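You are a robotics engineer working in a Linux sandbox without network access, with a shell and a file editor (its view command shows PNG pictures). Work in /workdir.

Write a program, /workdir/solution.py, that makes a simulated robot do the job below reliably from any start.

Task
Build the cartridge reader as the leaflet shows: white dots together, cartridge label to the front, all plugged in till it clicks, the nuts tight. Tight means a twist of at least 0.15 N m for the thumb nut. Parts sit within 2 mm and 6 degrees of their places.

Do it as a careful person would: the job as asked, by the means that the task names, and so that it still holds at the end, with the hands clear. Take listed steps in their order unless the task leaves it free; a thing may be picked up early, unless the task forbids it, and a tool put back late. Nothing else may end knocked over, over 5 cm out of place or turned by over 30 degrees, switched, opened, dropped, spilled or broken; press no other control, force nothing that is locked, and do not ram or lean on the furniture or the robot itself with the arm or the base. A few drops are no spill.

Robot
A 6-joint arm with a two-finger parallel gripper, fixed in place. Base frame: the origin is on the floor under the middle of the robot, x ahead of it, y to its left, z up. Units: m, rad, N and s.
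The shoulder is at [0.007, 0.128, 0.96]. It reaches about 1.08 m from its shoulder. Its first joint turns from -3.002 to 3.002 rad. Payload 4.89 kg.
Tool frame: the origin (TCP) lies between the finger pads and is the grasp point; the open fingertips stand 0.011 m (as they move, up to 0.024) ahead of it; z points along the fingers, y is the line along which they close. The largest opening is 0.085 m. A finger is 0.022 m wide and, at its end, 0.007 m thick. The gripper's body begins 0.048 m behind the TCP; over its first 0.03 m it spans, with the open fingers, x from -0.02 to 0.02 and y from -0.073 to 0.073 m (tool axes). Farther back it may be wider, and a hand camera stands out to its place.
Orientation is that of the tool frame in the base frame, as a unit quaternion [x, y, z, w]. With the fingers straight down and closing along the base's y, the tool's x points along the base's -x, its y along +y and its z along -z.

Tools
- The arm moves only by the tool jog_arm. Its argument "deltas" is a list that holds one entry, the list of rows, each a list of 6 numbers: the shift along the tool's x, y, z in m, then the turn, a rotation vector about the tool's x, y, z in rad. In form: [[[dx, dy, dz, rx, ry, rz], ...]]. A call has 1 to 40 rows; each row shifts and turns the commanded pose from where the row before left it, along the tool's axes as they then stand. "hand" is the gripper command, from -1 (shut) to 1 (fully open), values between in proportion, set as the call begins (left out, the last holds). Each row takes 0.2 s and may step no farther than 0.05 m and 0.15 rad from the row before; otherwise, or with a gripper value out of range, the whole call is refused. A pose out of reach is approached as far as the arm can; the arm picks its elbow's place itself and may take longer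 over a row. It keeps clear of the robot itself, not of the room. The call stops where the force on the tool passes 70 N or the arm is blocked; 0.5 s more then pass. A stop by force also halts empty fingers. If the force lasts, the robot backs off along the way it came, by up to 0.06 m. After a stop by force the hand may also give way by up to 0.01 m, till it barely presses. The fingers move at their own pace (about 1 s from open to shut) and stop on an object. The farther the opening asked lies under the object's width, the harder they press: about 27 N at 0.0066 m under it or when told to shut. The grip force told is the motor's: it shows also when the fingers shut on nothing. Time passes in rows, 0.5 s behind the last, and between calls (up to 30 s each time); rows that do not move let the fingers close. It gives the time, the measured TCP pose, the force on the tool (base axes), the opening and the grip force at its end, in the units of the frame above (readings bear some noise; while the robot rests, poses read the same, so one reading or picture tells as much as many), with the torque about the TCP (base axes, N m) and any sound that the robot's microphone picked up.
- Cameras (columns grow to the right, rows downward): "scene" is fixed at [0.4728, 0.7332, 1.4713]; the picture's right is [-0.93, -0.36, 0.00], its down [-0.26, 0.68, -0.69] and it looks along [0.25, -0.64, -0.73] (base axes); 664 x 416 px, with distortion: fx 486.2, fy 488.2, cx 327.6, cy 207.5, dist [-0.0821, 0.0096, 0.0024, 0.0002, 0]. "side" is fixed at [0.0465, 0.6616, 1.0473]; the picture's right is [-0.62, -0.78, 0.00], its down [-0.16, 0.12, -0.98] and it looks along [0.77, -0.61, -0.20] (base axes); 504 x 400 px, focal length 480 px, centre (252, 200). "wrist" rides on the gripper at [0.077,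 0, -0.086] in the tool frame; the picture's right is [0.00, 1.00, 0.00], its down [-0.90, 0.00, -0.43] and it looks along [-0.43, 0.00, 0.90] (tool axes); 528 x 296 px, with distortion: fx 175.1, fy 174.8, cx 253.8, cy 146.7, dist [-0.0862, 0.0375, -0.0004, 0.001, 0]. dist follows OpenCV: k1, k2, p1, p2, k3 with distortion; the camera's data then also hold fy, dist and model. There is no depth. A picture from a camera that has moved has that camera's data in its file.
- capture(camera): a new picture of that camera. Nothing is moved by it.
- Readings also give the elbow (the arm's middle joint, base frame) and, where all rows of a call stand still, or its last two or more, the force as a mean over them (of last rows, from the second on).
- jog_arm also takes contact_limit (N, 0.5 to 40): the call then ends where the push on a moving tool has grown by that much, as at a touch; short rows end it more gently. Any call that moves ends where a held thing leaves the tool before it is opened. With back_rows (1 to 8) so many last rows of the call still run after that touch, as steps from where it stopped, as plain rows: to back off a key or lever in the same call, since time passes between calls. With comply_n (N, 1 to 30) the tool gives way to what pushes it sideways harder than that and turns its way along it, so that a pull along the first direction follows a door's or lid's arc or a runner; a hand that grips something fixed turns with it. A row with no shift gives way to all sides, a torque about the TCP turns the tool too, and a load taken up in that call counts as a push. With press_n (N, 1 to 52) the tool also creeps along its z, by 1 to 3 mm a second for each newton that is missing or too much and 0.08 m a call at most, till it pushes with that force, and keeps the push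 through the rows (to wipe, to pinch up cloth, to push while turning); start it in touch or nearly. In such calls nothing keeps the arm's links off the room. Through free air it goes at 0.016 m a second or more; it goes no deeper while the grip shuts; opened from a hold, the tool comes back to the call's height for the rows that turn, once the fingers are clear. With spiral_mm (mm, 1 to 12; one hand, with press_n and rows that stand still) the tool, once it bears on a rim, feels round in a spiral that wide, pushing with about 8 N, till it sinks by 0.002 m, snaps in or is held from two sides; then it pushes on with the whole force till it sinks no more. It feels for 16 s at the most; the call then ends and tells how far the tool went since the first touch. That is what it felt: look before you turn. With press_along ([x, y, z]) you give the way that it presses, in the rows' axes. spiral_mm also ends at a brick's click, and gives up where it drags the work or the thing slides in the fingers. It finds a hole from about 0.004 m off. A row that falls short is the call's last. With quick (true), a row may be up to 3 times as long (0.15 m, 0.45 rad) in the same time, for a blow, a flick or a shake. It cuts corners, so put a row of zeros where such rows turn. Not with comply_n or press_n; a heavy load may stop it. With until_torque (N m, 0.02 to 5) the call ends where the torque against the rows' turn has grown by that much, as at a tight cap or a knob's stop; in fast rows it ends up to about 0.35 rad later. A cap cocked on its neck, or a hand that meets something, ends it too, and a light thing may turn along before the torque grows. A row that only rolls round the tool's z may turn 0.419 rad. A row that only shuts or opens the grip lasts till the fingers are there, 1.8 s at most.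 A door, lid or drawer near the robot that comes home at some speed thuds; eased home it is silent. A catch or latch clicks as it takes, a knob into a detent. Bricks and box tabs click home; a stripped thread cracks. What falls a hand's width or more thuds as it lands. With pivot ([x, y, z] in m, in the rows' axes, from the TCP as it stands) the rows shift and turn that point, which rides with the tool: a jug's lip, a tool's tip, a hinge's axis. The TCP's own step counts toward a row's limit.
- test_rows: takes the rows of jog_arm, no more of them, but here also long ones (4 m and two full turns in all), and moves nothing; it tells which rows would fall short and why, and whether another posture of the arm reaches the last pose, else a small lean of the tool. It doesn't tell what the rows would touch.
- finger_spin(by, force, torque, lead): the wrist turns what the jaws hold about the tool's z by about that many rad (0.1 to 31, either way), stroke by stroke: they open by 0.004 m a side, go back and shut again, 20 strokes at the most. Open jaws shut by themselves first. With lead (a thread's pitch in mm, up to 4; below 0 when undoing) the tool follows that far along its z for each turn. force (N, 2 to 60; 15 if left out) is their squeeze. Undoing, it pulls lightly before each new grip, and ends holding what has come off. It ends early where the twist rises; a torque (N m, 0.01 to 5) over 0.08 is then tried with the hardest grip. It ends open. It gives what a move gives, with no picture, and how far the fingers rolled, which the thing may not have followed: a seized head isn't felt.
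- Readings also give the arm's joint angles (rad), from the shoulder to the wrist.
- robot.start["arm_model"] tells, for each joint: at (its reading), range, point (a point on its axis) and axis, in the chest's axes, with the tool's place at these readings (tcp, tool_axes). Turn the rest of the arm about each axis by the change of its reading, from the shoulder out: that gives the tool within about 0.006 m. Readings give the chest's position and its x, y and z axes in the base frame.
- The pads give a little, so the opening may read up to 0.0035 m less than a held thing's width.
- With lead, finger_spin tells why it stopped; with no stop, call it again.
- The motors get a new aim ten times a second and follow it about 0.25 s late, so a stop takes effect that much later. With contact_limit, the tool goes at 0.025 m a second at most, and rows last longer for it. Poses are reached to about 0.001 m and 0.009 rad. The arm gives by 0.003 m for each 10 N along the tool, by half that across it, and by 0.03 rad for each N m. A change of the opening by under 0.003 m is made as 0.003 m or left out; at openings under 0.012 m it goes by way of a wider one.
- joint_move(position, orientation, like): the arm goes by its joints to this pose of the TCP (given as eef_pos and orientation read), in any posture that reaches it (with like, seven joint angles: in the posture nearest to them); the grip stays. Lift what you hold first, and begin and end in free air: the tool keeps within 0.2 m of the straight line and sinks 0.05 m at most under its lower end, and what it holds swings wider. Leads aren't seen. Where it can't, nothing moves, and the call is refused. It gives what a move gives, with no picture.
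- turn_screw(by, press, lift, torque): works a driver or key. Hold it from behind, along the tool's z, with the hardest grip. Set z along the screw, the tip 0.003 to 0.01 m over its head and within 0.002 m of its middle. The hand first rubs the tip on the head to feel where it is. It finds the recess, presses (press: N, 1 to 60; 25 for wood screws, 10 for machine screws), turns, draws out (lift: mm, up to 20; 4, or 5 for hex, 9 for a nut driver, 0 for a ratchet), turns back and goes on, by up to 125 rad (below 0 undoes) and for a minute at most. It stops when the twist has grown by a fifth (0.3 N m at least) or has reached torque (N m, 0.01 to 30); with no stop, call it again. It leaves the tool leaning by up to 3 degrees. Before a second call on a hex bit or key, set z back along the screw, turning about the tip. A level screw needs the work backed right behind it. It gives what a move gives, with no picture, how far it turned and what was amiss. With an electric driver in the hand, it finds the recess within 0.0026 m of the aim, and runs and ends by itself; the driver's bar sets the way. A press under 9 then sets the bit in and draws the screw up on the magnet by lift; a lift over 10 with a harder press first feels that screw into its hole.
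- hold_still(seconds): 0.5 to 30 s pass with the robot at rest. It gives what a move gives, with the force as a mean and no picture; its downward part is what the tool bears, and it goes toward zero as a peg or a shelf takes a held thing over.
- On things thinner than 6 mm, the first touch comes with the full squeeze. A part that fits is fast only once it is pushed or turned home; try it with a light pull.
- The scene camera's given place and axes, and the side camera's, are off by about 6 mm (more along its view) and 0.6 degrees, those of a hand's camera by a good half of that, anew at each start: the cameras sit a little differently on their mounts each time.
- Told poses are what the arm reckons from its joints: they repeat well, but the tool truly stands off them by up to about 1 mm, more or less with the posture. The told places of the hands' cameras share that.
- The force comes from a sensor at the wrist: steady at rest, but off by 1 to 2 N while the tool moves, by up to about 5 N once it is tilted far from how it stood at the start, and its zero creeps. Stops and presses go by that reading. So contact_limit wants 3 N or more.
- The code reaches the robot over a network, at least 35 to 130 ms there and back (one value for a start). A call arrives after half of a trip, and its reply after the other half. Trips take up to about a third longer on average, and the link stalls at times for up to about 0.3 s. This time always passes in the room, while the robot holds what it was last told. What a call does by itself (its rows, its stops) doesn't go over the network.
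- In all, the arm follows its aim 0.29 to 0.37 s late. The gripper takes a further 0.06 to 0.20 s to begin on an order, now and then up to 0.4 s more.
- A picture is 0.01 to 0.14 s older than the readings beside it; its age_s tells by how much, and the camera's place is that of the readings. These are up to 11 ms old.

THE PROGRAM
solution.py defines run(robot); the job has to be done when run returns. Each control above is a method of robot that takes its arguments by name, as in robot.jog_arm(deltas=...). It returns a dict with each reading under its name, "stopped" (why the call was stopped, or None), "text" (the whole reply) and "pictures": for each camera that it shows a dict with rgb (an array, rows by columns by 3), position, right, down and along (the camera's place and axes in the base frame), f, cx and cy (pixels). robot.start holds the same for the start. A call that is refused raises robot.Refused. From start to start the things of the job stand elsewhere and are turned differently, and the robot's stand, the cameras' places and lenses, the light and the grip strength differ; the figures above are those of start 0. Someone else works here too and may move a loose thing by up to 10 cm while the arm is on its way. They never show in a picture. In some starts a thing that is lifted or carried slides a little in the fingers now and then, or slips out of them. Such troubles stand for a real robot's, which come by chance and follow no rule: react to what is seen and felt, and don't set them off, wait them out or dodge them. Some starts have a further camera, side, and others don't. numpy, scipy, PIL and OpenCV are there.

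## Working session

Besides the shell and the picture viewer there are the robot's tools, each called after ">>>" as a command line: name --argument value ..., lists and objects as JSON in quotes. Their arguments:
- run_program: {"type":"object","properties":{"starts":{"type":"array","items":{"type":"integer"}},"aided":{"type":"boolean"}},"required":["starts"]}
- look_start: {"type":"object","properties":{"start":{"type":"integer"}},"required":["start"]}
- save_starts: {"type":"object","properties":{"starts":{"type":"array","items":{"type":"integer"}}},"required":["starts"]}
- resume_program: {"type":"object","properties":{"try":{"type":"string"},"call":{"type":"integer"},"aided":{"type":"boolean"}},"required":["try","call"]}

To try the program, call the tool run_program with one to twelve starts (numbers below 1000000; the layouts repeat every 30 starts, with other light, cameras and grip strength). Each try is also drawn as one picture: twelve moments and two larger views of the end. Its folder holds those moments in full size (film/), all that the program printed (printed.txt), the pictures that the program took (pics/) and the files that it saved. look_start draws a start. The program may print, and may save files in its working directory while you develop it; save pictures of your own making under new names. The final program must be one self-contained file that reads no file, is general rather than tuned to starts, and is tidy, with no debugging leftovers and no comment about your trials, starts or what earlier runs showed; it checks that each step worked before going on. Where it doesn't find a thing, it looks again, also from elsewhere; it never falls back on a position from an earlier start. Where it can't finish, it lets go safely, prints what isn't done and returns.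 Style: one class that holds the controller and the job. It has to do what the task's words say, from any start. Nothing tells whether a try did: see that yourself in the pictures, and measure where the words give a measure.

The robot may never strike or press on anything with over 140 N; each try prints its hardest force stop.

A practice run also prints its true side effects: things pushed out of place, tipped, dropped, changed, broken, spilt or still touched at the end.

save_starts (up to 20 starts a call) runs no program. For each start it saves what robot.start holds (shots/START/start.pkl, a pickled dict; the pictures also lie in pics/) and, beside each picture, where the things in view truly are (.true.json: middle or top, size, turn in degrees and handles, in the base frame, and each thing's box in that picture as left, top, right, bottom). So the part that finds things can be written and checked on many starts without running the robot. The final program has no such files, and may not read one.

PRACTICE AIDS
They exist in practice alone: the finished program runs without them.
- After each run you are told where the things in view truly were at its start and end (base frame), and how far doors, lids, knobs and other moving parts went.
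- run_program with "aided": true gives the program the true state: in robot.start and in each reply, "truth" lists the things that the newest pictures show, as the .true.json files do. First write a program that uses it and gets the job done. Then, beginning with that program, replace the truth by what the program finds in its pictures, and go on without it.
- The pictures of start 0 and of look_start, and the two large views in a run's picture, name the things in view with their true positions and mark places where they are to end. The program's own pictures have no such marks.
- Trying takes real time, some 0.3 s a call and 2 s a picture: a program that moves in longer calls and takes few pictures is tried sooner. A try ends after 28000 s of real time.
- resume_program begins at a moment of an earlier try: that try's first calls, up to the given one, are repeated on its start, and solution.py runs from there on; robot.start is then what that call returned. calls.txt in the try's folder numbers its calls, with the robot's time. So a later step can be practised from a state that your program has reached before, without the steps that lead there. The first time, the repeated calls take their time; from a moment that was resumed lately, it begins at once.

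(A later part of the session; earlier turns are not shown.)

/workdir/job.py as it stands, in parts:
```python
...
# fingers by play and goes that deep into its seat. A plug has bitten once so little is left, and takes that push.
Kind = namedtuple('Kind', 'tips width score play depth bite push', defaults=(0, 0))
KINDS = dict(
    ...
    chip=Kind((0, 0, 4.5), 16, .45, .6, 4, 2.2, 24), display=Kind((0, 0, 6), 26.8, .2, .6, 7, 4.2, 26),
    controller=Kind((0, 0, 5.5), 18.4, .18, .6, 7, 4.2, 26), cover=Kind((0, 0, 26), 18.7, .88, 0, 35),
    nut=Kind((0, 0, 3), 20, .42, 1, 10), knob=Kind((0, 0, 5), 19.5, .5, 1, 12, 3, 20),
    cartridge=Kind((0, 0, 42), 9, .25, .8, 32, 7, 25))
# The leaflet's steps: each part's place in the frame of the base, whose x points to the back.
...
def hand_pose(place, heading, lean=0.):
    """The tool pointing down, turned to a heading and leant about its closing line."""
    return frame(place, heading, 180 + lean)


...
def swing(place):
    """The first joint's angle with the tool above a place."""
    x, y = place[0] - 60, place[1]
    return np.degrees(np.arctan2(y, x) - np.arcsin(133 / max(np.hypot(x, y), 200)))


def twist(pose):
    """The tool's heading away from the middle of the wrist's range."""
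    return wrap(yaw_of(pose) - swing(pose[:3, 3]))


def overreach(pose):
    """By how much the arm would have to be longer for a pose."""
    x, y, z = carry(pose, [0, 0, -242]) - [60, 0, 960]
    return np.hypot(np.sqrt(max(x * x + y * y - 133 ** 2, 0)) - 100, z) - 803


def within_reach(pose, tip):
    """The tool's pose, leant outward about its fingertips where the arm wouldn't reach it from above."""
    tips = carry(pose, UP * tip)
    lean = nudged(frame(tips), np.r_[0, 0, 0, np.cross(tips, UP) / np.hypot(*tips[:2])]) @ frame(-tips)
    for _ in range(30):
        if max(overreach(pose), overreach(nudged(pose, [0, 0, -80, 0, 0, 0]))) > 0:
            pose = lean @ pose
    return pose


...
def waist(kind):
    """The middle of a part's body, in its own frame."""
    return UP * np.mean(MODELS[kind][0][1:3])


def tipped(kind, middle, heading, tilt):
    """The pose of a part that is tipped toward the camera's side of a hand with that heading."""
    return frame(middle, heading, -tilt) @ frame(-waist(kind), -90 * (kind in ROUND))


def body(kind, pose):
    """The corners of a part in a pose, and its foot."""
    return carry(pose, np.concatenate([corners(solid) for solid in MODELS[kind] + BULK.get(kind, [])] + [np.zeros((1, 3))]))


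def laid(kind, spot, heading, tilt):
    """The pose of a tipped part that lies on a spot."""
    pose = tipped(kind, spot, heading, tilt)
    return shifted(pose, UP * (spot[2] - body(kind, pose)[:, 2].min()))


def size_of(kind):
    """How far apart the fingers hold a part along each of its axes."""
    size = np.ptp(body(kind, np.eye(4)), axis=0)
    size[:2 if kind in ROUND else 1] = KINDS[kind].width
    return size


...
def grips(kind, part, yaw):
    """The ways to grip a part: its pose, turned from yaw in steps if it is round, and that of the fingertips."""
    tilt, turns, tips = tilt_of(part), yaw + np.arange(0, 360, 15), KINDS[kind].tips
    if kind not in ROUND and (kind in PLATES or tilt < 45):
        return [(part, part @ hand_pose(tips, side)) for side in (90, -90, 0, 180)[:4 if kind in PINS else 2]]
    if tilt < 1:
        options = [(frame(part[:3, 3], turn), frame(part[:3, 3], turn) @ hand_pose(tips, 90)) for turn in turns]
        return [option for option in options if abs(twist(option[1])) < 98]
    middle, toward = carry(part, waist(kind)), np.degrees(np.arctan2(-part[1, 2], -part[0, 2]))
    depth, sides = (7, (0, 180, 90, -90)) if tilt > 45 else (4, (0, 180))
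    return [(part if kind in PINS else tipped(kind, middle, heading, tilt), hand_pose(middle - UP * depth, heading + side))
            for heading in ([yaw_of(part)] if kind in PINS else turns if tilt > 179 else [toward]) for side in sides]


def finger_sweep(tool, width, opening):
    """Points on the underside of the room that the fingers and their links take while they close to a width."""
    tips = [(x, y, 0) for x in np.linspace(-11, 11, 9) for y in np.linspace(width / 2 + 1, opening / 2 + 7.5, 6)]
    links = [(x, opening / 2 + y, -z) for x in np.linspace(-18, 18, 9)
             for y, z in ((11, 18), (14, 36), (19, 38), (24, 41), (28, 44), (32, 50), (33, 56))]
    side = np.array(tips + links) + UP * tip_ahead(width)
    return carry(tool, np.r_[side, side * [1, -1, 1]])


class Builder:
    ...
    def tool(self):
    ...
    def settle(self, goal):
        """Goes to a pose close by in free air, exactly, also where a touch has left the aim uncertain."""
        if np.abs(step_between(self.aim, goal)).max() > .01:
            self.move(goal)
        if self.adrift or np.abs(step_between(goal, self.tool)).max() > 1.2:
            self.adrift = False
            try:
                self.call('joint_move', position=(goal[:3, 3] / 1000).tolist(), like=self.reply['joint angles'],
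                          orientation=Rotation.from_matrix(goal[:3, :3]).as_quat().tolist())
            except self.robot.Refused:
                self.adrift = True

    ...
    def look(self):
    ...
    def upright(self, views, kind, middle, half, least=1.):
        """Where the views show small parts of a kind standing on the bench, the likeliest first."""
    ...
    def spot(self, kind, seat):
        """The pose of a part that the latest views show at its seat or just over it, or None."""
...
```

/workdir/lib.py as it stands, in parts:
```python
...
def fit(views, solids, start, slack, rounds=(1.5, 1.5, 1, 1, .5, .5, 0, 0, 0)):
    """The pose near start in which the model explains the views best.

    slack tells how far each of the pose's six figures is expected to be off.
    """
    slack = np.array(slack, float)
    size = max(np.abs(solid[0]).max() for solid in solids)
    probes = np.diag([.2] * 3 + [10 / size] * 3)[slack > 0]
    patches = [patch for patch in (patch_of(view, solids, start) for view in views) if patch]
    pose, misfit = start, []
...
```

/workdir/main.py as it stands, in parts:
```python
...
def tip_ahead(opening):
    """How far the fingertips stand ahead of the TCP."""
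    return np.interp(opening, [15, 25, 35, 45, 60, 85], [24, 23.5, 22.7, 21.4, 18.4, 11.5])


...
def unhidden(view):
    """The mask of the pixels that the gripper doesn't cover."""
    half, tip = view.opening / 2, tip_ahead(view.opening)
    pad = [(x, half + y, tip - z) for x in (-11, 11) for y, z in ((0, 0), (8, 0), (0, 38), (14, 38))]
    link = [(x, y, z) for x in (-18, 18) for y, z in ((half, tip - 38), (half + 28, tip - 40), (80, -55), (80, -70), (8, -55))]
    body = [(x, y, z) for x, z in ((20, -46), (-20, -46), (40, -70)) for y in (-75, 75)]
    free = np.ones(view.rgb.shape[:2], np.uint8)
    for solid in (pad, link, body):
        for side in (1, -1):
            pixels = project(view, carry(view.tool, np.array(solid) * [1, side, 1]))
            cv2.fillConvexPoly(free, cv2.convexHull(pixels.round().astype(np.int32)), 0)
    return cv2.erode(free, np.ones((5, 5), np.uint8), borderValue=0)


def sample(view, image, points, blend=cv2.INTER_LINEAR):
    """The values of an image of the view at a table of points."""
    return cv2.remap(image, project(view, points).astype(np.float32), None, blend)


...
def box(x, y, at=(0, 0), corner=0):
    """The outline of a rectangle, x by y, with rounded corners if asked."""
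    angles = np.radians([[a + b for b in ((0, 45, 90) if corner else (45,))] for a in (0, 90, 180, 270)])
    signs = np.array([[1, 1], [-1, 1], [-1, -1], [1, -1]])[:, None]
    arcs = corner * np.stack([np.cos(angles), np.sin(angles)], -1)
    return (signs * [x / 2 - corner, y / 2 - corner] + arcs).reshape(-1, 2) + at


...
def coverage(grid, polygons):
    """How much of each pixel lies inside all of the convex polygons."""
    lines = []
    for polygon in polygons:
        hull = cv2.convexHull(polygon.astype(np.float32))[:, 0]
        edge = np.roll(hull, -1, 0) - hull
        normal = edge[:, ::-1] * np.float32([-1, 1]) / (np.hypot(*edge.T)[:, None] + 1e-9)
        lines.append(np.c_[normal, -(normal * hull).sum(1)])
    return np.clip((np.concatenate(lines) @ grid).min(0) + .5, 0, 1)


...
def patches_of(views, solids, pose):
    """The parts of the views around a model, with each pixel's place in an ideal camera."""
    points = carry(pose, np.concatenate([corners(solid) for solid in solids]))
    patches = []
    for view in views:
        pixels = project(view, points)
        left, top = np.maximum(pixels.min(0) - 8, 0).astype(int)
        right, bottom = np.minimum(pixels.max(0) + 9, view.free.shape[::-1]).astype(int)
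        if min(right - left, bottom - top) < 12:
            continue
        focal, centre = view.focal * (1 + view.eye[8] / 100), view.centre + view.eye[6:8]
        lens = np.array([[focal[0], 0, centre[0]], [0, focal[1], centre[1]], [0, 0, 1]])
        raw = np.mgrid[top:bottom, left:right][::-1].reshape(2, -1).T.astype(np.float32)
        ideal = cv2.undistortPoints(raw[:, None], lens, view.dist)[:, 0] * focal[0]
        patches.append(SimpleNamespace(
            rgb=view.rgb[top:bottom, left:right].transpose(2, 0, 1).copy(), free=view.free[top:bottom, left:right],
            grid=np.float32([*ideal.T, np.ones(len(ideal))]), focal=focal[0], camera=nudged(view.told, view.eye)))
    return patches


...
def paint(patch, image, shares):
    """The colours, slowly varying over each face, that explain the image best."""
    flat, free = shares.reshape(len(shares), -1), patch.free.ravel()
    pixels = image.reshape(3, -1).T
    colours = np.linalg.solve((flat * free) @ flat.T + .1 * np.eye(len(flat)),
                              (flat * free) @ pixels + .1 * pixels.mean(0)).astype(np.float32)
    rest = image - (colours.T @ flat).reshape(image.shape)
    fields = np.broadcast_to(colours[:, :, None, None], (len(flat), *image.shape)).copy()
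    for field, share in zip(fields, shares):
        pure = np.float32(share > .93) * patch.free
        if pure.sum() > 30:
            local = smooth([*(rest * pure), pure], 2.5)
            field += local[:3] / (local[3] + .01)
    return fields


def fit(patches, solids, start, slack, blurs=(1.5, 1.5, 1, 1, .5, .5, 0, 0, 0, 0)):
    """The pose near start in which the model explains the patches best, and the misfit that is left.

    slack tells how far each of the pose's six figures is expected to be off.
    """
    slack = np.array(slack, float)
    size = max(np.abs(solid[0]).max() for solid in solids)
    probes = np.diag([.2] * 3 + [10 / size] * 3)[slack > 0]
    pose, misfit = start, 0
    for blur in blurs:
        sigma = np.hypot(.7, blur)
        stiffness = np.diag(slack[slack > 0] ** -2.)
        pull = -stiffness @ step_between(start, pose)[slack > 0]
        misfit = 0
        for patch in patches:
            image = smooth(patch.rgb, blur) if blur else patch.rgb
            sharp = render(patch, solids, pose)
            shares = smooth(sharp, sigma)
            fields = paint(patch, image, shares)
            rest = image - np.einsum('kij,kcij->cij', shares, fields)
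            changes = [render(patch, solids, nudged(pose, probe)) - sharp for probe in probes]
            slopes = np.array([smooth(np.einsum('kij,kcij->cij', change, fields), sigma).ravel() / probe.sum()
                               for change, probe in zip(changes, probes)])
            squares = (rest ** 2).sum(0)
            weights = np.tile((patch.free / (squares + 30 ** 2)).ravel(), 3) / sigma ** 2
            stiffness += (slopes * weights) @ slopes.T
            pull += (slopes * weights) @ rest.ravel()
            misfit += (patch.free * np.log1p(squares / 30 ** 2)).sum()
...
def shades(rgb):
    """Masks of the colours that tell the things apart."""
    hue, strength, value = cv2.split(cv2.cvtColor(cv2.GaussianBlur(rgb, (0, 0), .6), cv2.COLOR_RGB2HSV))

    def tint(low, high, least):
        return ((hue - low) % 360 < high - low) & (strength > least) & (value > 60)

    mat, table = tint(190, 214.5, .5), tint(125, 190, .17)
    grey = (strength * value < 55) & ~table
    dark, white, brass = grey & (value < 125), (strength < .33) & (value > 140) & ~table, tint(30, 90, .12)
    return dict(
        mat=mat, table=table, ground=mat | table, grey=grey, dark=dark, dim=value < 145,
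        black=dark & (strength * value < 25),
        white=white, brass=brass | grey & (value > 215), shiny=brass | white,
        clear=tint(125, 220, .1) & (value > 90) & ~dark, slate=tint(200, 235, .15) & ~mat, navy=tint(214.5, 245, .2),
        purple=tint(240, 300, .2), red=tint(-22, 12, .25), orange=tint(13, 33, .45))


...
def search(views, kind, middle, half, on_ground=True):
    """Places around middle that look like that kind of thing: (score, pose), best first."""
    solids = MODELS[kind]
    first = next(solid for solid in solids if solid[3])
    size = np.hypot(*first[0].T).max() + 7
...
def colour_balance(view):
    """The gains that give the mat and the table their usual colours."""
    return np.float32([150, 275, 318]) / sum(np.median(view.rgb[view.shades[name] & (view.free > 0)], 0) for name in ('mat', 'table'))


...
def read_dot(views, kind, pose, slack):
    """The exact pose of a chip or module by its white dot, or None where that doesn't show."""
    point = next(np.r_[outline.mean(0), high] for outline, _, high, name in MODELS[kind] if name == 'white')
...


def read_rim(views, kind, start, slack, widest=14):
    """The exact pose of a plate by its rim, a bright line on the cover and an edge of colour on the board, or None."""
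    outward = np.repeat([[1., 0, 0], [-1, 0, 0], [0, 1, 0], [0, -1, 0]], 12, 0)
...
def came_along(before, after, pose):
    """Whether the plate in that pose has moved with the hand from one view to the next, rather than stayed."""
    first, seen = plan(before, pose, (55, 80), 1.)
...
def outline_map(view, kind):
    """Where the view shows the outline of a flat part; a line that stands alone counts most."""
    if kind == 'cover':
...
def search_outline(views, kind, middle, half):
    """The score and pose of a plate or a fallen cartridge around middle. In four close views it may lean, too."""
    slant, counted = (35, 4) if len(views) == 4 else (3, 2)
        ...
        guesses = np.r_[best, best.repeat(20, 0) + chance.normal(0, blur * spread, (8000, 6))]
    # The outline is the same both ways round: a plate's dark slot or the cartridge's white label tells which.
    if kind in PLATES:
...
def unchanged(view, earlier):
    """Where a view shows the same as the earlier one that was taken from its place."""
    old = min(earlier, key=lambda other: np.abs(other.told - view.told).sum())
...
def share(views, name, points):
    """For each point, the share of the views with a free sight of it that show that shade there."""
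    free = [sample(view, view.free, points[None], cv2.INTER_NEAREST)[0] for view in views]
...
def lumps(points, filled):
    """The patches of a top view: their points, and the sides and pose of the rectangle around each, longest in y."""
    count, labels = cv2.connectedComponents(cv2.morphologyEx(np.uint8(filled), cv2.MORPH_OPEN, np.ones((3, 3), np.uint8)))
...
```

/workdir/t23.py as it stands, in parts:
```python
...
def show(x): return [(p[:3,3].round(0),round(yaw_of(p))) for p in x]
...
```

```bash
cd /workdir; cp head.py head_v9.py; cp job.py job_v9.py; cat > head.py <<'E'
"""Builds the cartridge reader as its leaflet shows.

The hand camera is first checked against the board's rings. Each part is then found by its colours, measured by fitting
a model to four close views, gripped, and put in its place by touch. A look at the work follows every step: a part that
isn't home is pressed again or fetched anew, and one that has fallen over is first turned upright.

Lengths are in mm, angles in degrees, forces in N. Poses are 4 x 4 matrices in the robot's frame.
"""
from collections import namedtuple
from contextlib import suppress
from itertools import product
from types import SimpleNamespace

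import cv2
import numpy as np
from scipy.optimize import least_squares, linprog
from scipy.spatial.transform import Rotation, Slerp

cv2.setNumThreads(1)
UP = np.array([0., 0., 1.])


# Poses and outlines

def frame(place=(0, 0, 0), yaw=0., pitch=0., roll=0.):
    """The pose with that place and those angles."""
    pose = np.eye(4)
    pose[:3, :3] = Rotation.from_euler('ZYX', [yaw, pitch, roll], degrees=True).as_matrix()
    pose[:3, 3] = place
    return pose


def hand_pose(place, heading, lean=0.):
    """The tool pointing down, turned to a heading and leant about its closing line."""
    return frame(place, heading, 180 + lean)


def shifted(pose, shift):
    """The pose shifted along the robot's axes."""
    return frame(shift) @ pose


def nudged(pose, step):
    """The pose shifted by step[:3] and turned by step[3:6], along its own axes."""
    change = np.eye(4)
    change[:3, :3] = cv2.Rodrigues(np.radians(step[3:6]))[0]
    change[:3, 3] = step[:3]
    return pose @ change


def step_between(a, b):
    """The step that nudges one pose into another."""
    change = np.linalg.inv(a) @ b
    return np.r_[change[:3, 3], Rotation.from_matrix(change[:3, :3]).as_rotvec(degrees=True)]


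def carry(pose, points):
    """Points that are given in a pose's own frame, in the frame around it."""
    return np.asarray(points, float) @ pose[:3, :3].T + pose[:3, 3]


def seen_from(pose, points):
    """Points in a pose's own frame."""
    return carry(np.linalg.inv(pose), points)


def apart(a, b):
    return np.hypot(*(a[:2, 3] - b[:2, 3]))


def yaw_of(pose):
    return np.degrees(np.arctan2(-pose[0, 1], pose[1, 1]))


def tilt_of(pose):
    return np.degrees(np.arccos(np.clip(pose[2, 2], -1, 1)))


def wrap(angle):
    return (angle + 180) % 360 - 180


def box(x, y, at=(0, 0), corner=0):
    """The outline of a rectangle, x by y, with rounded corners if asked."""
    angles = np.radians([[a + b for b in ((0, 45, 90) if corner else (45,))] for a in (0, 90, 180, 270)])
    signs = np.array([[1, 1], [-1, 1], [-1, -1], [1, -1]])[:, None]
    arcs = corner * np.stack([np.cos(angles), np.sin(angles)], -1)
    return (signs * [x / 2 - corner, y / 2 - corner] + arcs).reshape(-1, 2) + at


def disc(diameter, at=(0, 0)):
    """The outline of a polygon that is as large as a circle."""
    angles = np.linspace(0, 2 * np.pi, 16 if diameter > 6 else 10, endpoint=False)
    return np.c_[np.cos(angles), np.sin(angles)] * diameter / 2 * (1 + 3.3 / len(angles) ** 2) + at


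# The kit. In each part's own frame x points to the back of the reader, y to its left, and z = 0 is the part's foot.

STUDS = np.array([[52., 75, 0], [-52, 75, 0], [52, -75, 0], [-52, -75, 0]])
# The leaflet's steps, with each part's place in the frame of the base.
STEPS = [
    *(('spacer', (x, y, 10)) for x, y, _ in STUDS), ('board', (0, 0, 12.9)),
    ('chip', (8, 42, 22)), ('chip', (-28, 42, 22)), ('display', (-30, -10, 23.5)), ('controller', (8, -10, 23.5)),
    ('cover', (40, 0, 21.2)), *(('nut', (x, y, 46)) for x, y, _ in STUDS),
    ('knob', (-12, -50, 48.5)), ('cartridge', (40, 0, 24.5))]
# Each kind is gripped across its x, with the fingertips at tips. It shows with at least that score, may slide in the
# fingers by play and goes that deep into its seat. A plug has bitten once so little is left, and takes that push.
Kind = namedtuple('Kind', 'tips width score play depth bite push', defaults=(0, 0))
KINDS = dict(
    spacer=Kind((0, 0, 1.5), 12.5, .55, 1.5, 46),
    board=Kind((40, 0, 10.5), 16.5, .5, 0, 36),
    chip=Kind((0, 0, 4.5), 16, .45, .6, 4, 2.2, 24),
    display=Kind((0, 0, 6), 26.8, .2, .6, 7, 4.2, 26),
    controller=Kind((0, 0, 5.5), 18.4, .18, .6, 7, 4.2, 26),
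    cover=Kind((0, 0, 26), 18.7, .88, 0, 35),
    nut=Kind((0, 0, 3), 20, .42, 1, 10),
    knob=Kind((0, 0, 5), 19.5, .5, 1, 12, 3, 20),
    cartridge=Kind((0, 0, 42), 9, .25, .8, 32, 7, 25))
# How the things look. A solid is an outline, its lower and upper end (swapped for a hole), and the shade of its top.
MODELS = dict(
    base=[(box(126, 172, corner=6), 0, 10, 'slate'), (box(6.4, 70.4, (-59, 0)), 10, 10, None)],
    spacer=[(disc(13.2), 0, 9.8, 'white'), (disc(5.4), 9.8, 0, None)],
    board=[(box(124, 170), 7, 8.6, 'purple'), (box(17, 62, (40, 0)), 8.6, 20.6, 'dark')],
    chip=[(box(16, 35), 0, 5.3, None), (box(13.4, 36.2), 4.8, 8.2, 'dark'),
          (box(4.7, 21, (0, -3.2)), 8.2, 8.2, None), (disc(4.4, (0, 14.3)), 8.2, 8.2, 'white')],
    display=[(box(25.6, 32.3), 4.5, 8.2, None), (box(27.3, 42), 8.2, 9.6, 'red'),
             (disc(4.3, (0, 17.4)), 9.6, 9.6, 'white'), (box(19.4, 32.7, (0, -2.8)), 9.6, 12.3, 'grey')],
    controller=[(box(18, 41), 1, 8.2, None), (box(18, 44.5), 8.2, 9.8, 'navy'),
                (disc(4.4, (0, 17.9)), 9.8, 9.8, 'white'), (box(8.2, 8.2, (0, .9)), 9.8, 10.3, 'dim'),
                (box(7, 8.6, (0, -18.5)), 9.8, 12.4, 'grey')],
    cover=[(box(18.6, 61.4), 25, 33.6, 'dark')],
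    nut=[(disc(21.3), 3.8, 11.8, 'shiny'), (disc(5.5), 11.8, 2, 'dim')],
    knob=[(disc(19.7), 0, 14.5, 'red')],
    cartridge=[(box(8.7, 51.5), 5.5, 58, 'orange'), (box(2.8, 14.2, (-2.3, 0)), 58, 58, 'white')],
    cartridge_edge=[(box(8.7, 52), 0, 55, 'orange')])
# How the round parts look when they have fallen on their heads.
HEADS = dict(
    nut=[(disc(21.3), 0, 8), (disc(11), 8, 11.8), (disc(5.5), 11.8, 2)],
    knob=[(disc(19.7), 0, 14.5), (disc(6), 14.5, 4)])
# What else stands in the fingers' way: the mat with its pegs and ribs, studs, sockets, the shaft, the clear plate.
BULK = dict(
    mat=[(box(300, 640, (-10, 0)), -4, 0), *((box(3, 3, (-110, y)), 0, 5) for y in (-66, -22, 22, 66)),
         *((box(90, 3, (65, y)), 0, 7) for y in (155, 275))],
    base=[(box(4, 4, stud[:2]), 10, 56) for stud in STUDS],
    board=[*((box(17, 37, (x, 42)), 8.6, 12.6) for x in (8, -28)), (box(18, 42, (8, -10)), 8.6, 17),
           (box(26, 33, (-30, -10)), 8.6, 17), (box(6, 6, (-12, -50)), 8.6, 47)],
    cover=[(box(126, 172, (-40, 0)), 0, 24)])
# The gold rings and white dots on the board.
RINGS = STUDS + UP * 8.6
DOTS = np.array([[8., 66, 8.6], [-28, 66, 8.6], [8, 16, 8.6], [-30, 11, 8.6]])
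ROUND = ('spacer', 'nut', 'knob')
PLATES = ('board', 'cover')
# The parts that stand on two rows of pins: half the distance between the rows, and half their length.
PINS = dict(chip=(7.6, 17), display=(11.4, 15), controller=(7.6, 19))
# The rims of the flat parts as they lie: half their sides, and their middle.
RIMS = dict(board=((62, 85, 0), (0, 0, 8.6)), cover=((62.75, 85.75, 0), (-40, 0, 24.1)),
            cartridge=((29.5, 26.2, 0), (0, 0, 4.4)))
# How much higher the hand has to stay while such a part lies wherever it fell.
HEADROOM = dict(board=80, cover=80, cartridge=50)
# Where a plug is tried, across and along its seat.
PROBES = [(0, 0), (.9, 0), (-.9, 0), (0, 1.3), (0, -1.3), (.9, 1.3), (-.9, -1.3), (.9, -1.3), (-.9, 1.3)]
BENCH = 744  # about how high the mat lies
MOUNT = frame((76.8, 0, -86), 90, 0, -25.49)  # the hand camera in the tool's frame
GIVE = .48  # how far the arm and the work give under a push, in mm for each newton
TWIST = .22  # N m, with a margin over the 0.15 that counts as tight
PATIENCE = 1200  # the seconds that one part may take before the job is given up


# The arm's reach and the parts' shapes

def swing(place):
    """The first joint's angle with the tool above a place."""
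    x, y = place[0] - 60, place[1]
    return np.degrees(np.arctan2(y, x) - np.arcsin(133 / max(np.hypot(x, y), 200)))


def twist(pose):
    """The tool's heading away from the middle of the wrist's range."""
    return wrap(yaw_of(pose) - swing(pose[:3, 3]))


def overreach(pose):
    """By how much the arm would have to be longer for a pose."""
    x, y, z = carry(pose, [0, 0, -242]) - [60, 0, 960]
    return np.hypot(np.sqrt(max(x * x + y * y - 133 ** 2, 0)) - 100, z) - 803


def within_reach(pose, tip):
    """The tool's pose, leant outward about its fingertips where the arm wouldn't reach it from above."""
    tips = carry(pose, UP * tip)
    lean = nudged(frame(tips), np.r_[0, 0, 0, np.cross(tips, UP) / np.hypot(*tips[:2])]) @ frame(-tips)
    for _ in range(30):
        if max(overreach(pose), overreach(pose @ frame(UP * -80))) > 0:
            pose = lean @ pose
    return pose


def tip_ahead(opening):
    """How far the fingertips stand ahead of the TCP."""
    return np.interp(opening, [15, 25, 35, 45, 60, 85], [24, 23.5, 22.7, 21.4, 18.4, 11.5])


def finger_sweep(tool, width, opening):
    """Points on the underside of the room that the fingers and their links take while they close to a width."""
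    tips = [(x, y, 0) for x in np.linspace(-11, 11, 9) for y in np.linspace(width / 2 + 1, opening / 2 + 7.5, 6)]
    links = [(x, opening / 2 + y, -z) for x in np.linspace(-18, 18, 9)
             for y, z in ((11, 18), (14, 36), (19, 38), (24, 41), (28, 44), (32, 50), (33, 56))]
    side = np.array(tips + links) + UP * tip_ahead(width)
    return carry(tool, np.r_[side, side * [1, -1, 1]])


def corners(*solids):
    """The corners of solids, each one's lower ones first."""
    return np.concatenate([np.c_[solid[0], np.full(len(solid[0]), z)] for solid in solids for z in solid[1:3]])


def body(kind, pose):
    """The corners of a part in a pose, and its foot."""
    return carry(pose, np.r_[corners(*MODELS[kind], *BULK.get(kind, [])), np.zeros((1, 3))])


def waist(kind):
    """The middle of a part's body, in its own frame."""
    return UP * np.mean(MODELS[kind][0][1:3])


def tipped(kind, middle, heading, tilt):
    """The pose of a part that is tipped toward the camera's side of a hand with that heading."""
    return frame(middle, heading, -tilt) @ frame(-waist(kind), -90 * (kind in ROUND))


def laid(kind, spot, heading, tilt):
    """The pose of a tipped part that lies on a spot."""
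    pose = tipped(kind, spot, heading, tilt)
    return shifted(pose, UP * (spot[2] - body(kind, pose)[:, 2].min()))


def size_of(kind):
    """How far apart the fingers hold a part along each of its axes."""
    size = np.ptp(body(kind, np.eye(4)), axis=0)
    size[:2 if kind in ROUND else 1] = KINDS[kind].width
    return size


def width_of(kind, part, tool):
    """How wide a part is between the fingers of the tool."""
    return size_of(kind)[np.abs(tool[:3, 1] @ part[:3, :3]).argmax()]


def grips(kind, part, yaw):
    """The ways to grip a part: its pose, turned from yaw in steps if it is round, and that of the fingertips."""
    tilt, turns, tips = tilt_of(part), yaw + np.arange(0, 360, 15), KINDS[kind].tips
    if kind not in ROUND and (kind in PLATES or tilt < 45):
        return [(part, part @ hand_pose(tips, side)) for side in (90, -90, 0, 180)[:4 if kind in PINS else 2]]
    if tilt < 1:
        options = [(frame(part[:3, 3], turn), frame(part[:3, 3], turn) @ hand_pose(tips, 90)) for turn in turns]
        return [option for option in options if abs(twist(option[1])) < 98]
    middle, toward = carry(part, waist(kind)), np.degrees(np.arctan2(-part[1, 2], -part[0, 2]))
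    depth, sides = (7, (0, 180, 90, -90)) if tilt > 45 else (4, (0, 180))
    headings = [yaw_of(part)] if kind in PINS else turns if tilt > 179 else [toward]
    return [(part if kind in PINS else tipped(kind, middle, turn, tilt), hand_pose(middle - UP * depth, turn + side))
            for turn in headings for side in sides]


# Views of the hand camera

def make_view(picture, gap, opening, eye, gains):
    """A view from a picture whose told place lies by gap off the arm's readings."""
    told = frame(np.array(picture['position']) * 1000 - gap)
    u, _, vt = np.linalg.svd(np.array([picture['right'], picture['down'], picture['along']]).T)
    told[:3, :3] = u @ vt
    view = SimpleNamespace(
        rgb=np.asarray(picture['rgb'], np.float32) * gains, told=told, tool=told @ np.linalg.inv(MOUNT), eye=eye,
        focal=np.array([picture['f'], picture.get('fy', picture['f'])]),
        centre=np.array([picture['cx'], picture['cy']]), dist=picture.get('dist', np.zeros(5)))
    view.free, view.shades = unhidden(view, opening), shades(view.rgb)
    return view


def project(view, points, eye=None):
    """The pixels of points. eye holds the corrections of the told camera: pose, centre and focal length in percent."""
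    eye = view.eye if eye is None else eye
    camera = nudged(view.told, eye)
    local = (np.asarray(points, float) - camera[:3, 3]) @ camera[:3, :3]
    x, y = np.moveaxis(np.clip(local[..., :2] / np.maximum(local[..., 2:], 1), -2, 2), -1, 0)
    k1, k2, p1, p2, k3 = view.dist
    r2 = x * x + y * y
    radial = 1 + r2 * (k1 + r2 * (k2 + r2 * k3))
    bent = np.stack([x * radial + 2 * p1 * x * y + p2 * (r2 + 2 * x * x),
                     y * radial + 2 * p2 * x * y + p1 * (r2 + 2 * y * y)], -1)
    return bent * view.focal * (1 + eye[8] / 100) + view.centre + eye[6:8]


def unhidden(view, opening):
    """The mask of the pixels that the gripper doesn't cover."""
    half, tip = opening / 2, tip_ahead(opening)
    pad = [(x, half + y, tip - z) for x in (-11, 11) for y, z in ((0, 0), (8, 0), (0, 38), (14, 38))]
    link = [(x, y, z) for x in (-18, 18)
            for y, z in ((half, tip - 38), (half + 28, tip - 40), (80, -55), (80, -70), (8, -55))]
    palm = [(x, y, z) for x, z in ((20, -46), (-20, -46), (40, -70)) for y in (-75, 75)]
    free = np.ones(view.rgb.shape[:2], np.uint8)
    for solid, side in product((pad, link, palm), (1, -1)):
        pixels = project(view, carry(view.tool, np.array(solid) * [1, side, 1]))
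        cv2.fillConvexPoly(free, cv2.convexHull(pixels.round().astype(np.int32)), 0)
    return cv2.erode(free, np.ones((5, 5), np.uint8), borderValue=0)


def shades(rgb):
    """Masks of the colours that tell the things apart."""
    rgb = blurred(rgb, .6)
    hue, strength, value = cv2.split(cv2.cvtColor(rgb, cv2.COLOR_RGB2HSV))

    def tint(low, high, least):
        return ((hue - low) % 360 < high - low) & (strength > least) & (value > 60)

    mat, table = tint(190, 214.5, .5), tint(125, 190, .17)
    grey = (strength * value < 55) & ~table
    dark, white, brass = grey & (value < 125), (strength < .33) & (value > 140) & ~table, tint(30, 90, .12)
    return dict(
        mat=mat, table=table, ground=mat | table, clear=tint(125, 220, .1) & (value > 90) & ~dark,
        grey=grey, dark=dark, dim=value < 145, black=dark & (strength * value < 25),
        white=white, brass=brass | grey & (value > 215), shiny=brass | white,
        slate=tint(200, 235, .15) & ~mat, navy=tint(214.5, 245, .2), purple=tint(240, 300, .2),
        red=tint(-22, 12, .25), orange=tint(13, 33, .45), warm=rgb[..., 0] > rgb[..., 1:].max(2) + 10)


def colour_balance(view):
    """The gains that give the mat and the table their usual colours."""
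    colours = [np.median(view.rgb[view.shades[name] & (view.free > 0)], 0) for name in ('mat', 'table')]
    return np.float32([150, 275, 318]) / sum(colours)


def blurred(image, sigma):
    return cv2.GaussianBlur(image, (0, 0), sigma)


def morphed(image, operation, size):
    return cv2.morphologyEx(image, operation, np.ones((size, size), np.uint8))


def sample(view, image, points, blend=cv2.INTER_LINEAR):
    """The values of an image of the view at a table of points."""
    return cv2.remap(image, project(view, points).astype(np.float32), None, blend)


def shows(view, name, points):
    """Whether the view has a free sight of that shade at each of a table of points."""
    return sample(view, view.shades[name] * view.free, points, cv2.INTER_NEAREST)


def share(views, name, points):
    """For each point, the share of the views with a free sight of it that show that shade there."""
    free = np.sum([sample(view, view.free, points[None], cv2.INTER_NEAREST) for view in views], 0)
    return (np.sum([shows(view, name, points[None]) for view in views], 0) / np.maximum(free, 1))[0]


def lattice(pose, half, step):
    """A table of points on the xy plane of a pose; rows go with x, columns with y."""
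    n = np.round(np.broadcast_to(half, 2) / step).astype(int)
    x, y = np.mgrid[-n[0]:n[0] + 1, -n[1]:n[1] + 1] * step
    return carry(pose, np.stack([x, y, 0 * x], -1))


def plan(view, pose, half, step):
    """The view laid onto the xy plane of a pose, and where that is seen."""
    points = lattice(pose, half, step)
    return sample(view, view.rgb, points, cv2.INTER_CUBIC), sample(view, view.free, points, cv2.INTER_NEAREST) > 0


def shade_plans(views, names, pose, half, step):
    """Top views of some shades on the xy plane of a pose, each place taken from the nearest views."""
    points = lattice(pose, half, step)
    sums, total = np.zeros((len(names), *points.shape[:2])), 1e-40
    for view in views:
        pixels = project(view, points).astype(np.float32)
        nearness = ((points - view.told[:3, 3]) ** 2).sum(-1) ** -4.
        weight = cv2.remap(view.free, pixels, None, cv2.INTER_NEAREST) * nearness
        sums += [cv2.remap(np.float32(view.shades[name]), pixels, None, cv2.INTER_LINEAR) * weight for name in names]
        total += weight
    return np.float32(sums / total)


def room_map(views, middle, half, name):
    """Level points around middle, 2 mm apart, and at which of them any of the views shows that shade."""
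    points = lattice(frame(middle), half, 2)
    return points, np.max([shows(view, name, points) for view in views], 0)


def lumps(points, filled):
    """The patches of a top view: their points, and the sides and pose of the rectangle around each, longest in y."""
    count, labels = cv2.connectedComponents(morphed(np.uint8(filled), cv2.MORPH_OPEN, 3))
    for patch in (points[labels == k] for k in range(1, count)):
        centre, sides, angle = cv2.minAreaRect(np.float32(patch[:, :2]))
        pose = frame((*centre, patch[0, 2]), angle + 90 * (sides[0] > sides[1]))
        yield SimpleNamespace(points=patch, width=min(sides) + 2, length=max(sides) + 2, pose=pose)


def unchanged(view, earlier):
    """Where a view shows the same as the earlier one that was taken from its place."""
    old = min(earlier, key=lambda other: np.abs(other.told - view.told).sum())
    now, then = blurred(view.rgb, .7), blurred(old.rgb, .7)
    then *= np.median(now / (then + 1), (0, 1))
    change = np.maximum(now - morphed(then, cv2.MORPH_DILATE, 3), morphed(then, cv2.MORPH_ERODE, 3) - now)
    return morphed(np.uint8(change.max(2) < 18), cv2.MORPH_OPEN, 5)


def came_along(before, after, pose):
    """Whether the plate in that pose has moved with the hand from one view to the next, rather than stayed."""
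    first, seen = plan(before, pose, (55, 80), 1.)
    stayed, still_seen = plan(after, pose, (55, 80), 1.)
    moved, _ = plan(after, after.tool @ np.linalg.inv(before.tool) @ pose, (55, 80), 1.)
    seen &= still_seen
    return np.abs(moved - first)[seen].sum() < np.abs(stayed - first)[seen].sum()


# Finding things roughly

def search(views, kind, middle, half, on_ground=True):
    """Places around middle that look like that kind of thing: (score, pose), best first."""
    solids = MODELS[kind]
    outline, _, high, shade = next(solid for solid in solids if solid[3])
    size = np.hypot(*outline.T).max() + 7
    step = 1.25 if size < 50 else 2.5
    around = shade if not on_ground else 'clear' if kind == 'cartridge' else 'ground'
    names = [*sorted({solid[3] for solid in solids if solid[3]}), around]
    n = round(size / step)
    plans = shade_plans(views, names, frame(middle + UP * high), np.add(half, n * step), step)
    if not on_ground:
        plans[-1] = 1 - plans[-1]
    yaws = [0] if kind in ROUND else np.arange(0, 360, 10 if size < 50 else 5)
    scores = []
    for yaw in yaws:
        labels = np.zeros((2 * n + 1, 2 * n + 1), np.uint8)
        for outline, _, _, name in solids:
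            pixels = (outline @ frame(yaw=yaw)[1::-1, :2].T / step + n) * 16
            cv2.fillConvexPoly(labels, pixels.round().astype(np.int32), names.index(name) + 1 if name else 99, shift=4)
        away = cv2.distanceTransform(np.uint8(labels == 0), cv2.DIST_L2, 3) * step
        labels[(away > 2.5) & (away < 6.5)] = len(names)
        masks = [np.float32(labels == k + 1) for k in range(len(names))]
        scores.append(np.prod([
            (cv2.matchTemplate(image, mask / mask.sum(), cv2.TM_CCORR) + .02) ** min(1, mask.sum() * step ** 2 / 70)
            for image, mask in zip(plans, masks)], 0))
    best, peaks = np.max(scores, 0), []
    while len(peaks) < 8 and best.max() > .15:
        i, j = np.unravel_index(best.argmax(), best.shape)
        place = middle + np.r_[(np.array([i, j]) - np.array(best.shape) // 2) * step, 0]
        peaks.append((float(best[i, j]), frame(place, yaws[np.argmax([score[i, j] for score in scores])])))
        cv2.circle(best, (int(j), int(i)), round(size / step * .7), 0, -1)
    return peaks


def outline_map(view, kind):
    """Where the view shows the outline of a flat part; a line that stands alone counts most."""
    if kind == 'cover':
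        marks = np.clip((morphed(view.rgb[..., 0], cv2.MORPH_TOPHAT, 4) - 8) / 14, 0, 1)
    else:
        solid = morphed(np.float32(view.shades['purple' if kind == 'board' else 'warm']), cv2.MORPH_CLOSE, 9)
        marks = morphed(solid, cv2.MORPH_GRADIENT, 2)
    return marks * view.free / (blurred(marks, 4) + .1)


def search_outline(views, kind, middle, half):
    """The score and pose of a plate or a fallen cartridge around middle. In four close views it may lean, too."""
    slant, counted = (35, 4) if len(views) == 4 else (3, 2)
    size, centre = RIMS[kind]
    outlines = [outline_map(view, kind) for view in views]
    square = np.array([(*point, 0) for s in np.linspace(-.85, .85, 5) for point in ((1, s), (-1, s), (s, 1), (s, -1))])
    chance = np.random.default_rng(0)
    guesses = chance.uniform(-1, 1, (30000, 6)) * [*half, slant, 90, slant, slant]
    guesses[:, :3] += middle + UP * max(slant, centre[2])
    spread = np.repeat([.75, 46 / size[0]], 3) * np.where([1, 1, 0, 1, 0, 0], 1, slant / 35)
    for blur in np.geomspace(7, 1.2, 16):
        turns = Rotation.from_euler('ZYX', guesses[:, 3:], degrees=True).inv().as_matrix()
        rims = guesses[:, None, :3] + square * size @ turns
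        scores = np.sort([sample(view, blurred(outline, blur) ** .5, rims).mean(1)
                          for view, outline in zip(views, outlines)], 0)[-counted:].mean(0)
        best = guesses[np.argsort(-scores)[:400]]
        guesses = np.r_[best, best.repeat(20, 0) + chance.normal(0, blur * spread, (8000, 6))]
    # The outline is the same both ways round: a plate's dark slot or the cartridge's white label tells which.
    if kind in PLATES:
        marks, images = square * [7.5, 29, 0] + [40, 0, 10], [np.float32(view.shades['black']) for view in views]
    else:
        marks = np.r_[square * [9, 15, 0] + [14, 0, 4], square[:, ::-1] * [0, 6, 3] + [29, 0, 0]]
        images = [view.rgb.min(2) for view in views]
    pose = max((frame(best[0, :3], *best[0, 3:]) @ frame(yaw=turn) for turn in (0, 180)),
               key=lambda way: sum(sample(*pair, carry(way, [marks])).sum() for pair in zip(views, images)))
    to_foot = frame(np.negative(centre)) if kind in PLATES else frame((-29, 0, 0), 0, 90)
    return scores.max() * (tilt_of(pose) < 50), pose @ to_foot


# Measuring things by their marks and rims

def spot_mark(view, pose, point, outer, inner, reach):
    """The pixel of a bright ring or dot that lies within reach of a point of a part, or None."""
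    step, margin = .4, outer + 2
    around = pose @ frame(point)
    image, seen = plan(view, around, margin + reach, step)
    n = round(margin / step)
    radius = np.hypot(*np.mgrid[-n:n + 1, -n:n + 1]) * step
    shape = blurred(np.float32((radius < outer) & (radius >= inner)), 1.8)
    match = cv2.matchTemplate(image @ np.float32([1, 1, -.5]), shape, cv2.TM_CCOEFF_NORMED)
    i, j = np.unravel_index(match.argmax(), match.shape)
    if match[i, j] < .75 or min(i, j) == 0 or max(i, j) == len(match) - 1:
        return None
    if seen[i:i + 2 * n, j:j + 2 * n].mean() < .95:
        return None
    peak = [k + (a - c) / (a + c - 2 * b) / 2 - len(match) // 2
            for k, (a, b, c) in ((i, match[i - 1:i + 2, j]), (j, match[i, j - 1:j + 2]))]
    return project(view, carry(around, [peak[0] * step, peak[1] * step, 0]))


def board_marks(view, pose, reach):
    """The board's rings, and from close by its dots, that the view shows: (view, point, pixel) for each."""
    marks = [(point, spot_mark(view, pose, point, 6.6, 2.5, reach)) for point in RINGS]
    if reach <= 3:
        marks += [(point, spot_mark(view, pose, point, 2.2, 0, reach)) for point in DOTS]
    return [(view, point, pixel) for point, pixel in marks if pixel is not None]


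def adjust(marks, pose, slack, eye_slack=None):
    """The pose that fits a part's marks, the camera's corrections if they may vary too, and the miss in pixels."""
    eye = marks[0][0].eye

    def corrections(x):
        return eye if eye_slack is None else x[6:] * eye_slack

    def misses(x):
        part = nudged(pose, x[:6] * slack)
        return np.concatenate([project(view, carry(part, point), corrections(x)) - pixel
                               for view, point, pixel in marks] + [.15 * x])

    start = np.zeros(6) if eye_slack is None else np.r_[np.zeros(6), eye / eye_slack]
    best = least_squares(misses, start, loss='soft_l1', f_scale=.3)
    return nudged(pose, best.x[:6] * slack), corrections(best.x), np.sqrt(np.mean(best.fun[:2 * len(marks)] ** 2))


def read_dot(views, kind, pose, slack):
    """The exact pose of a chip or module by its white dot, or None where that doesn't show."""
    point = next(np.r_[outline.mean(0), high] for outline, _, high, name in MODELS[kind] if name == 'white')
    marks = [(view, point, spot_mark(view, pose, point, 2.2, 0, 3.4)) for view in views]
    marks = [mark for mark in marks if mark[2] is not None]
    if len(marks) < .7 * len(views):
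        return None
    pose, _, miss = adjust(marks, pose, np.array(slack))
    return pose if miss < .6 else None


def rim_ridge(view, kind, lines):
    """How clearly the rim crosses each inner point of lines that run outward, and which lines show it at all."""
    red, green, _ = cv2.split(sample(view, view.rgb, lines, cv2.INTER_CUBIC))
    if kind == 'cover':
        ridge = red[:, 8:-8] - np.maximum(red[:, :-16], red[:, 16:])
    else:
        purple = np.cumsum(np.clip(red - green, -70, 15), 1)
        ridge = (2 * purple[:, 8:-8] - purple[:, :-16] - purple[:, 16:]) / 8
    free = sample(view, view.free, lines, cv2.INTER_NEAREST)
    ridge = ridge * free[:, :-16] * free[:, 16:]
    return ridge, np.flatnonzero(free[:, len(free.T) // 2] & (ridge.max(1) > 15))


def read_rim(views, kind, start, slack, widest=14):
    """The exact pose of a plate by its rim, a bright line on the cover and an edge of colour on the board, or None."""
    outward = np.repeat([[1., 0, 0], [-1, 0, 0], [0, 1, 0], [0, -1, 0]], 12, 0)
    along = outward[:, [1, 0, 2]] * np.tile(np.linspace(-.8, .8, 12), 4)[:, None]
    half, middle = RIMS[kind]
    rim = (outward + along) * half + middle
    pose, change = start, np.zeros(6)
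    for reach in np.geomspace(widest, 2, 4):
        lines = carry(pose, rim[:, None] + outward[:, None] * np.arange(-reach - 2, reach + 2.1, .25)[:, None])
        hits = []
        for view in views:
            ridge, seen = rim_ridge(view, kind, lines)
            camera = nudged(view.told, view.eye)[:3, 3]
            hits += [(camera, lines[k, 8 + ridge[k].argmax()], rim[k], outward[k]) for k in seen]
        if len(hits) < 6 * len(views):
            return None
        cameras, points, rims, normals = np.swapaxes(hits, 0, 1)

        def misses(x):
            near, far = seen_from(nudged(start, x * slack), [cameras, points])
            met = near + (far - near) * ((rims - near) / (far - near))[:, 2:]
            return np.r_[((met - rims) * normals).sum(1), .3 * x]

        best = least_squares(misses, change, loss='cauchy', f_scale=reach / 7)
        pose, change = nudged(start, best.x * slack), best.x
    agreeing = np.abs(normals[np.abs(best.fun[:-6]) < .6, :2]).sum(0)
    return pose if agreeing.min() >= 6 * len(views) else None


# Measuring things by fitting their models

def patches_of(views, solids, pose):
    """The parts of the views around a model, with each pixel's place in an ideal camera."""
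    patches = []
    for view in views:
        pixels = project(view, carry(pose, corners(*solids)))
        left, top = np.maximum(pixels.min(0) - 8, 0).astype(int)
        right, bottom = np.minimum(pixels.max(0) + 9, view.free.shape[::-1]).astype(int)
        if min(right - left, bottom - top) < 12:
            continue
        focal, centre = view.focal * (1 + view.eye[8] / 100), view.centre + view.eye[6:8]
        lens = np.array([[focal[0], 0, centre[0]], [0, focal[1], centre[1]], [0, 0, 1]])
        raw = np.mgrid[top:bottom, left:right][::-1].reshape(2, -1).T.astype(np.float32)
        ideal = cv2.undistortPoints(raw[:, None], lens, view.dist)[:, 0] * focal[0]
        patches.append(SimpleNamespace(
            rgb=view.rgb[top:bottom, left:right].transpose(2, 0, 1).copy(), free=view.free[top:bottom, left:right],
            grid=np.float32([*ideal.T, np.ones(len(ideal))]), focal=focal[0], camera=nudged(view.told, view.eye)))
    return patches


def coverage(grid, polygons):
    """How much of each pixel lies inside all of the convex polygons."""
    lines = []
    for polygon in polygons:
        hull = cv2.convexHull(polygon.astype(np.float32))[:, 0]
        edge = np.roll(hull, -1, 0) - hull
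        normal = edge[:, ::-1] * np.float32([-1, 1]) / (np.hypot(*edge.T)[:, None] + 1e-9)
        lines.append(np.c_[normal, -(normal * hull).sum(1)])
    return np.clip((np.concatenate(lines) @ grid).min(0) + .5, 0, 1)


def render(patch, solids, pose):
    """Each pixel's share of the background and of each solid's side and end."""
    local = np.linalg.inv(patch.camera) @ pose
    height = np.linalg.inv(local)[2, 3]
    shares = np.zeros((1 + 2 * len(solids), patch.free.size), np.float32)
    shares[0] = 1
    for k, solid in enumerate(solids):
        low, high = solid[1:3]
        points = carry(local, corners(solid))
        bottom, top = np.split(points[:, :2] / points[:, 2:] * patch.focal, 2)
        if high > low:
            layers = [[np.r_[bottom, top]], [top] if height > high else [bottom] if height < low else []]
        elif height < low:
            layers = []
        else:
            layers = [[bottom], [bottom, top]] if high < low else [[], [top]]
        for index, polygons in enumerate(layers, 1 + 2 * k):
            if polygons:
                cover = coverage(patch.grid, polygons)
                shares[:index] *= 1 - cover
                shares[index] = cover
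    return shares.reshape(-1, *patch.free.shape)


def smooth(images, sigma):
    return np.array([blurred(image, sigma) for image in images])


def paint(patch, image, shares):
    """The colours, slowly varying over each face, that explain the image best."""
    flat, free = shares.reshape(len(shares), -1), patch.free.ravel()
    pixels = image.reshape(3, -1).T
    colours = np.linalg.solve((flat * free) @ flat.T + .1 * np.eye(len(flat)),
                              (flat * free) @ pixels + .1 * pixels.mean(0)).astype(np.float32)
    rest = image - (colours.T @ flat).reshape(image.shape)
    fields = np.broadcast_to(colours[:, :, None, None], (len(flat), *image.shape)).copy()
    for field, face in zip(fields, shares):
        pure = np.float32(face > .93) * patch.free
        if pure.sum() > 30:
            local = smooth([*(rest * pure), pure], 2.5)
            field += local[:3] / (local[3] + .01)
    return fields


def fit(patches, solids, start, slack, blurs=(1.5, 1.5, 1, 1, .5, .5, 0, 0, 0, 0)):
    """The pose near start in which the model explains the patches best, and the misfit that is left.

    slack tells how far each of the pose's six figures is expected to be off.
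    """
    slack = np.array(slack, float)
    size = max(np.abs(solid[0]).max() for solid in solids)
    probes = np.diag([.2] * 3 + [10 / size] * 3)[slack > 0]
    pose, misfit = start, 0
    for blur in blurs:
        sigma = np.hypot(.7, blur)
        stiffness = np.diag(slack[slack > 0] ** -2.)
        pull = -stiffness @ step_between(start, pose)[slack > 0]
        misfit = 0
        for patch in patches:
            image = smooth(patch.rgb, blur) if blur else patch.rgb
            sharp = render(patch, solids, pose)
            shares = smooth(sharp, sigma)
            fields = paint(patch, image, shares)
            rest = image - np.einsum('kij,kcij->cij', shares, fields)
            changes = [render(patch, solids, nudged(pose, probe)) - sharp for probe in probes]
            slopes = np.array([smooth(np.einsum('kij,kcij->cij', change, fields), sigma).ravel() / probe.sum()
                               for change, probe in zip(changes, probes)])
            squares = (rest ** 2).sum(0)
            weights = np.tile((patch.free / (squares + 30 ** 2)).ravel(), 3) / sigma ** 2
            stiffness += (slopes * weights) @ slopes.T
            pull += (slopes * weights) @ rest.ravel()
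            misfit += (patch.free * np.log1p(squares / 30 ** 2)).sum()
        step = np.zeros(6)
        step[slack > 0] = 1.4 * np.linalg.solve(stiffness, pull)
        pose = nudged(pose, step)
    return SimpleNamespace(pose=pose, misfit=misfit)


def refine(views, solids, start, *options):
    """The pose near start in which the model explains the views best."""
    return fit(patches_of(views, solids, start), solids, start, *options).pose

E
awk 'length>120{print FILENAME": "FNR}' head.py
```

```text
(no output)
```

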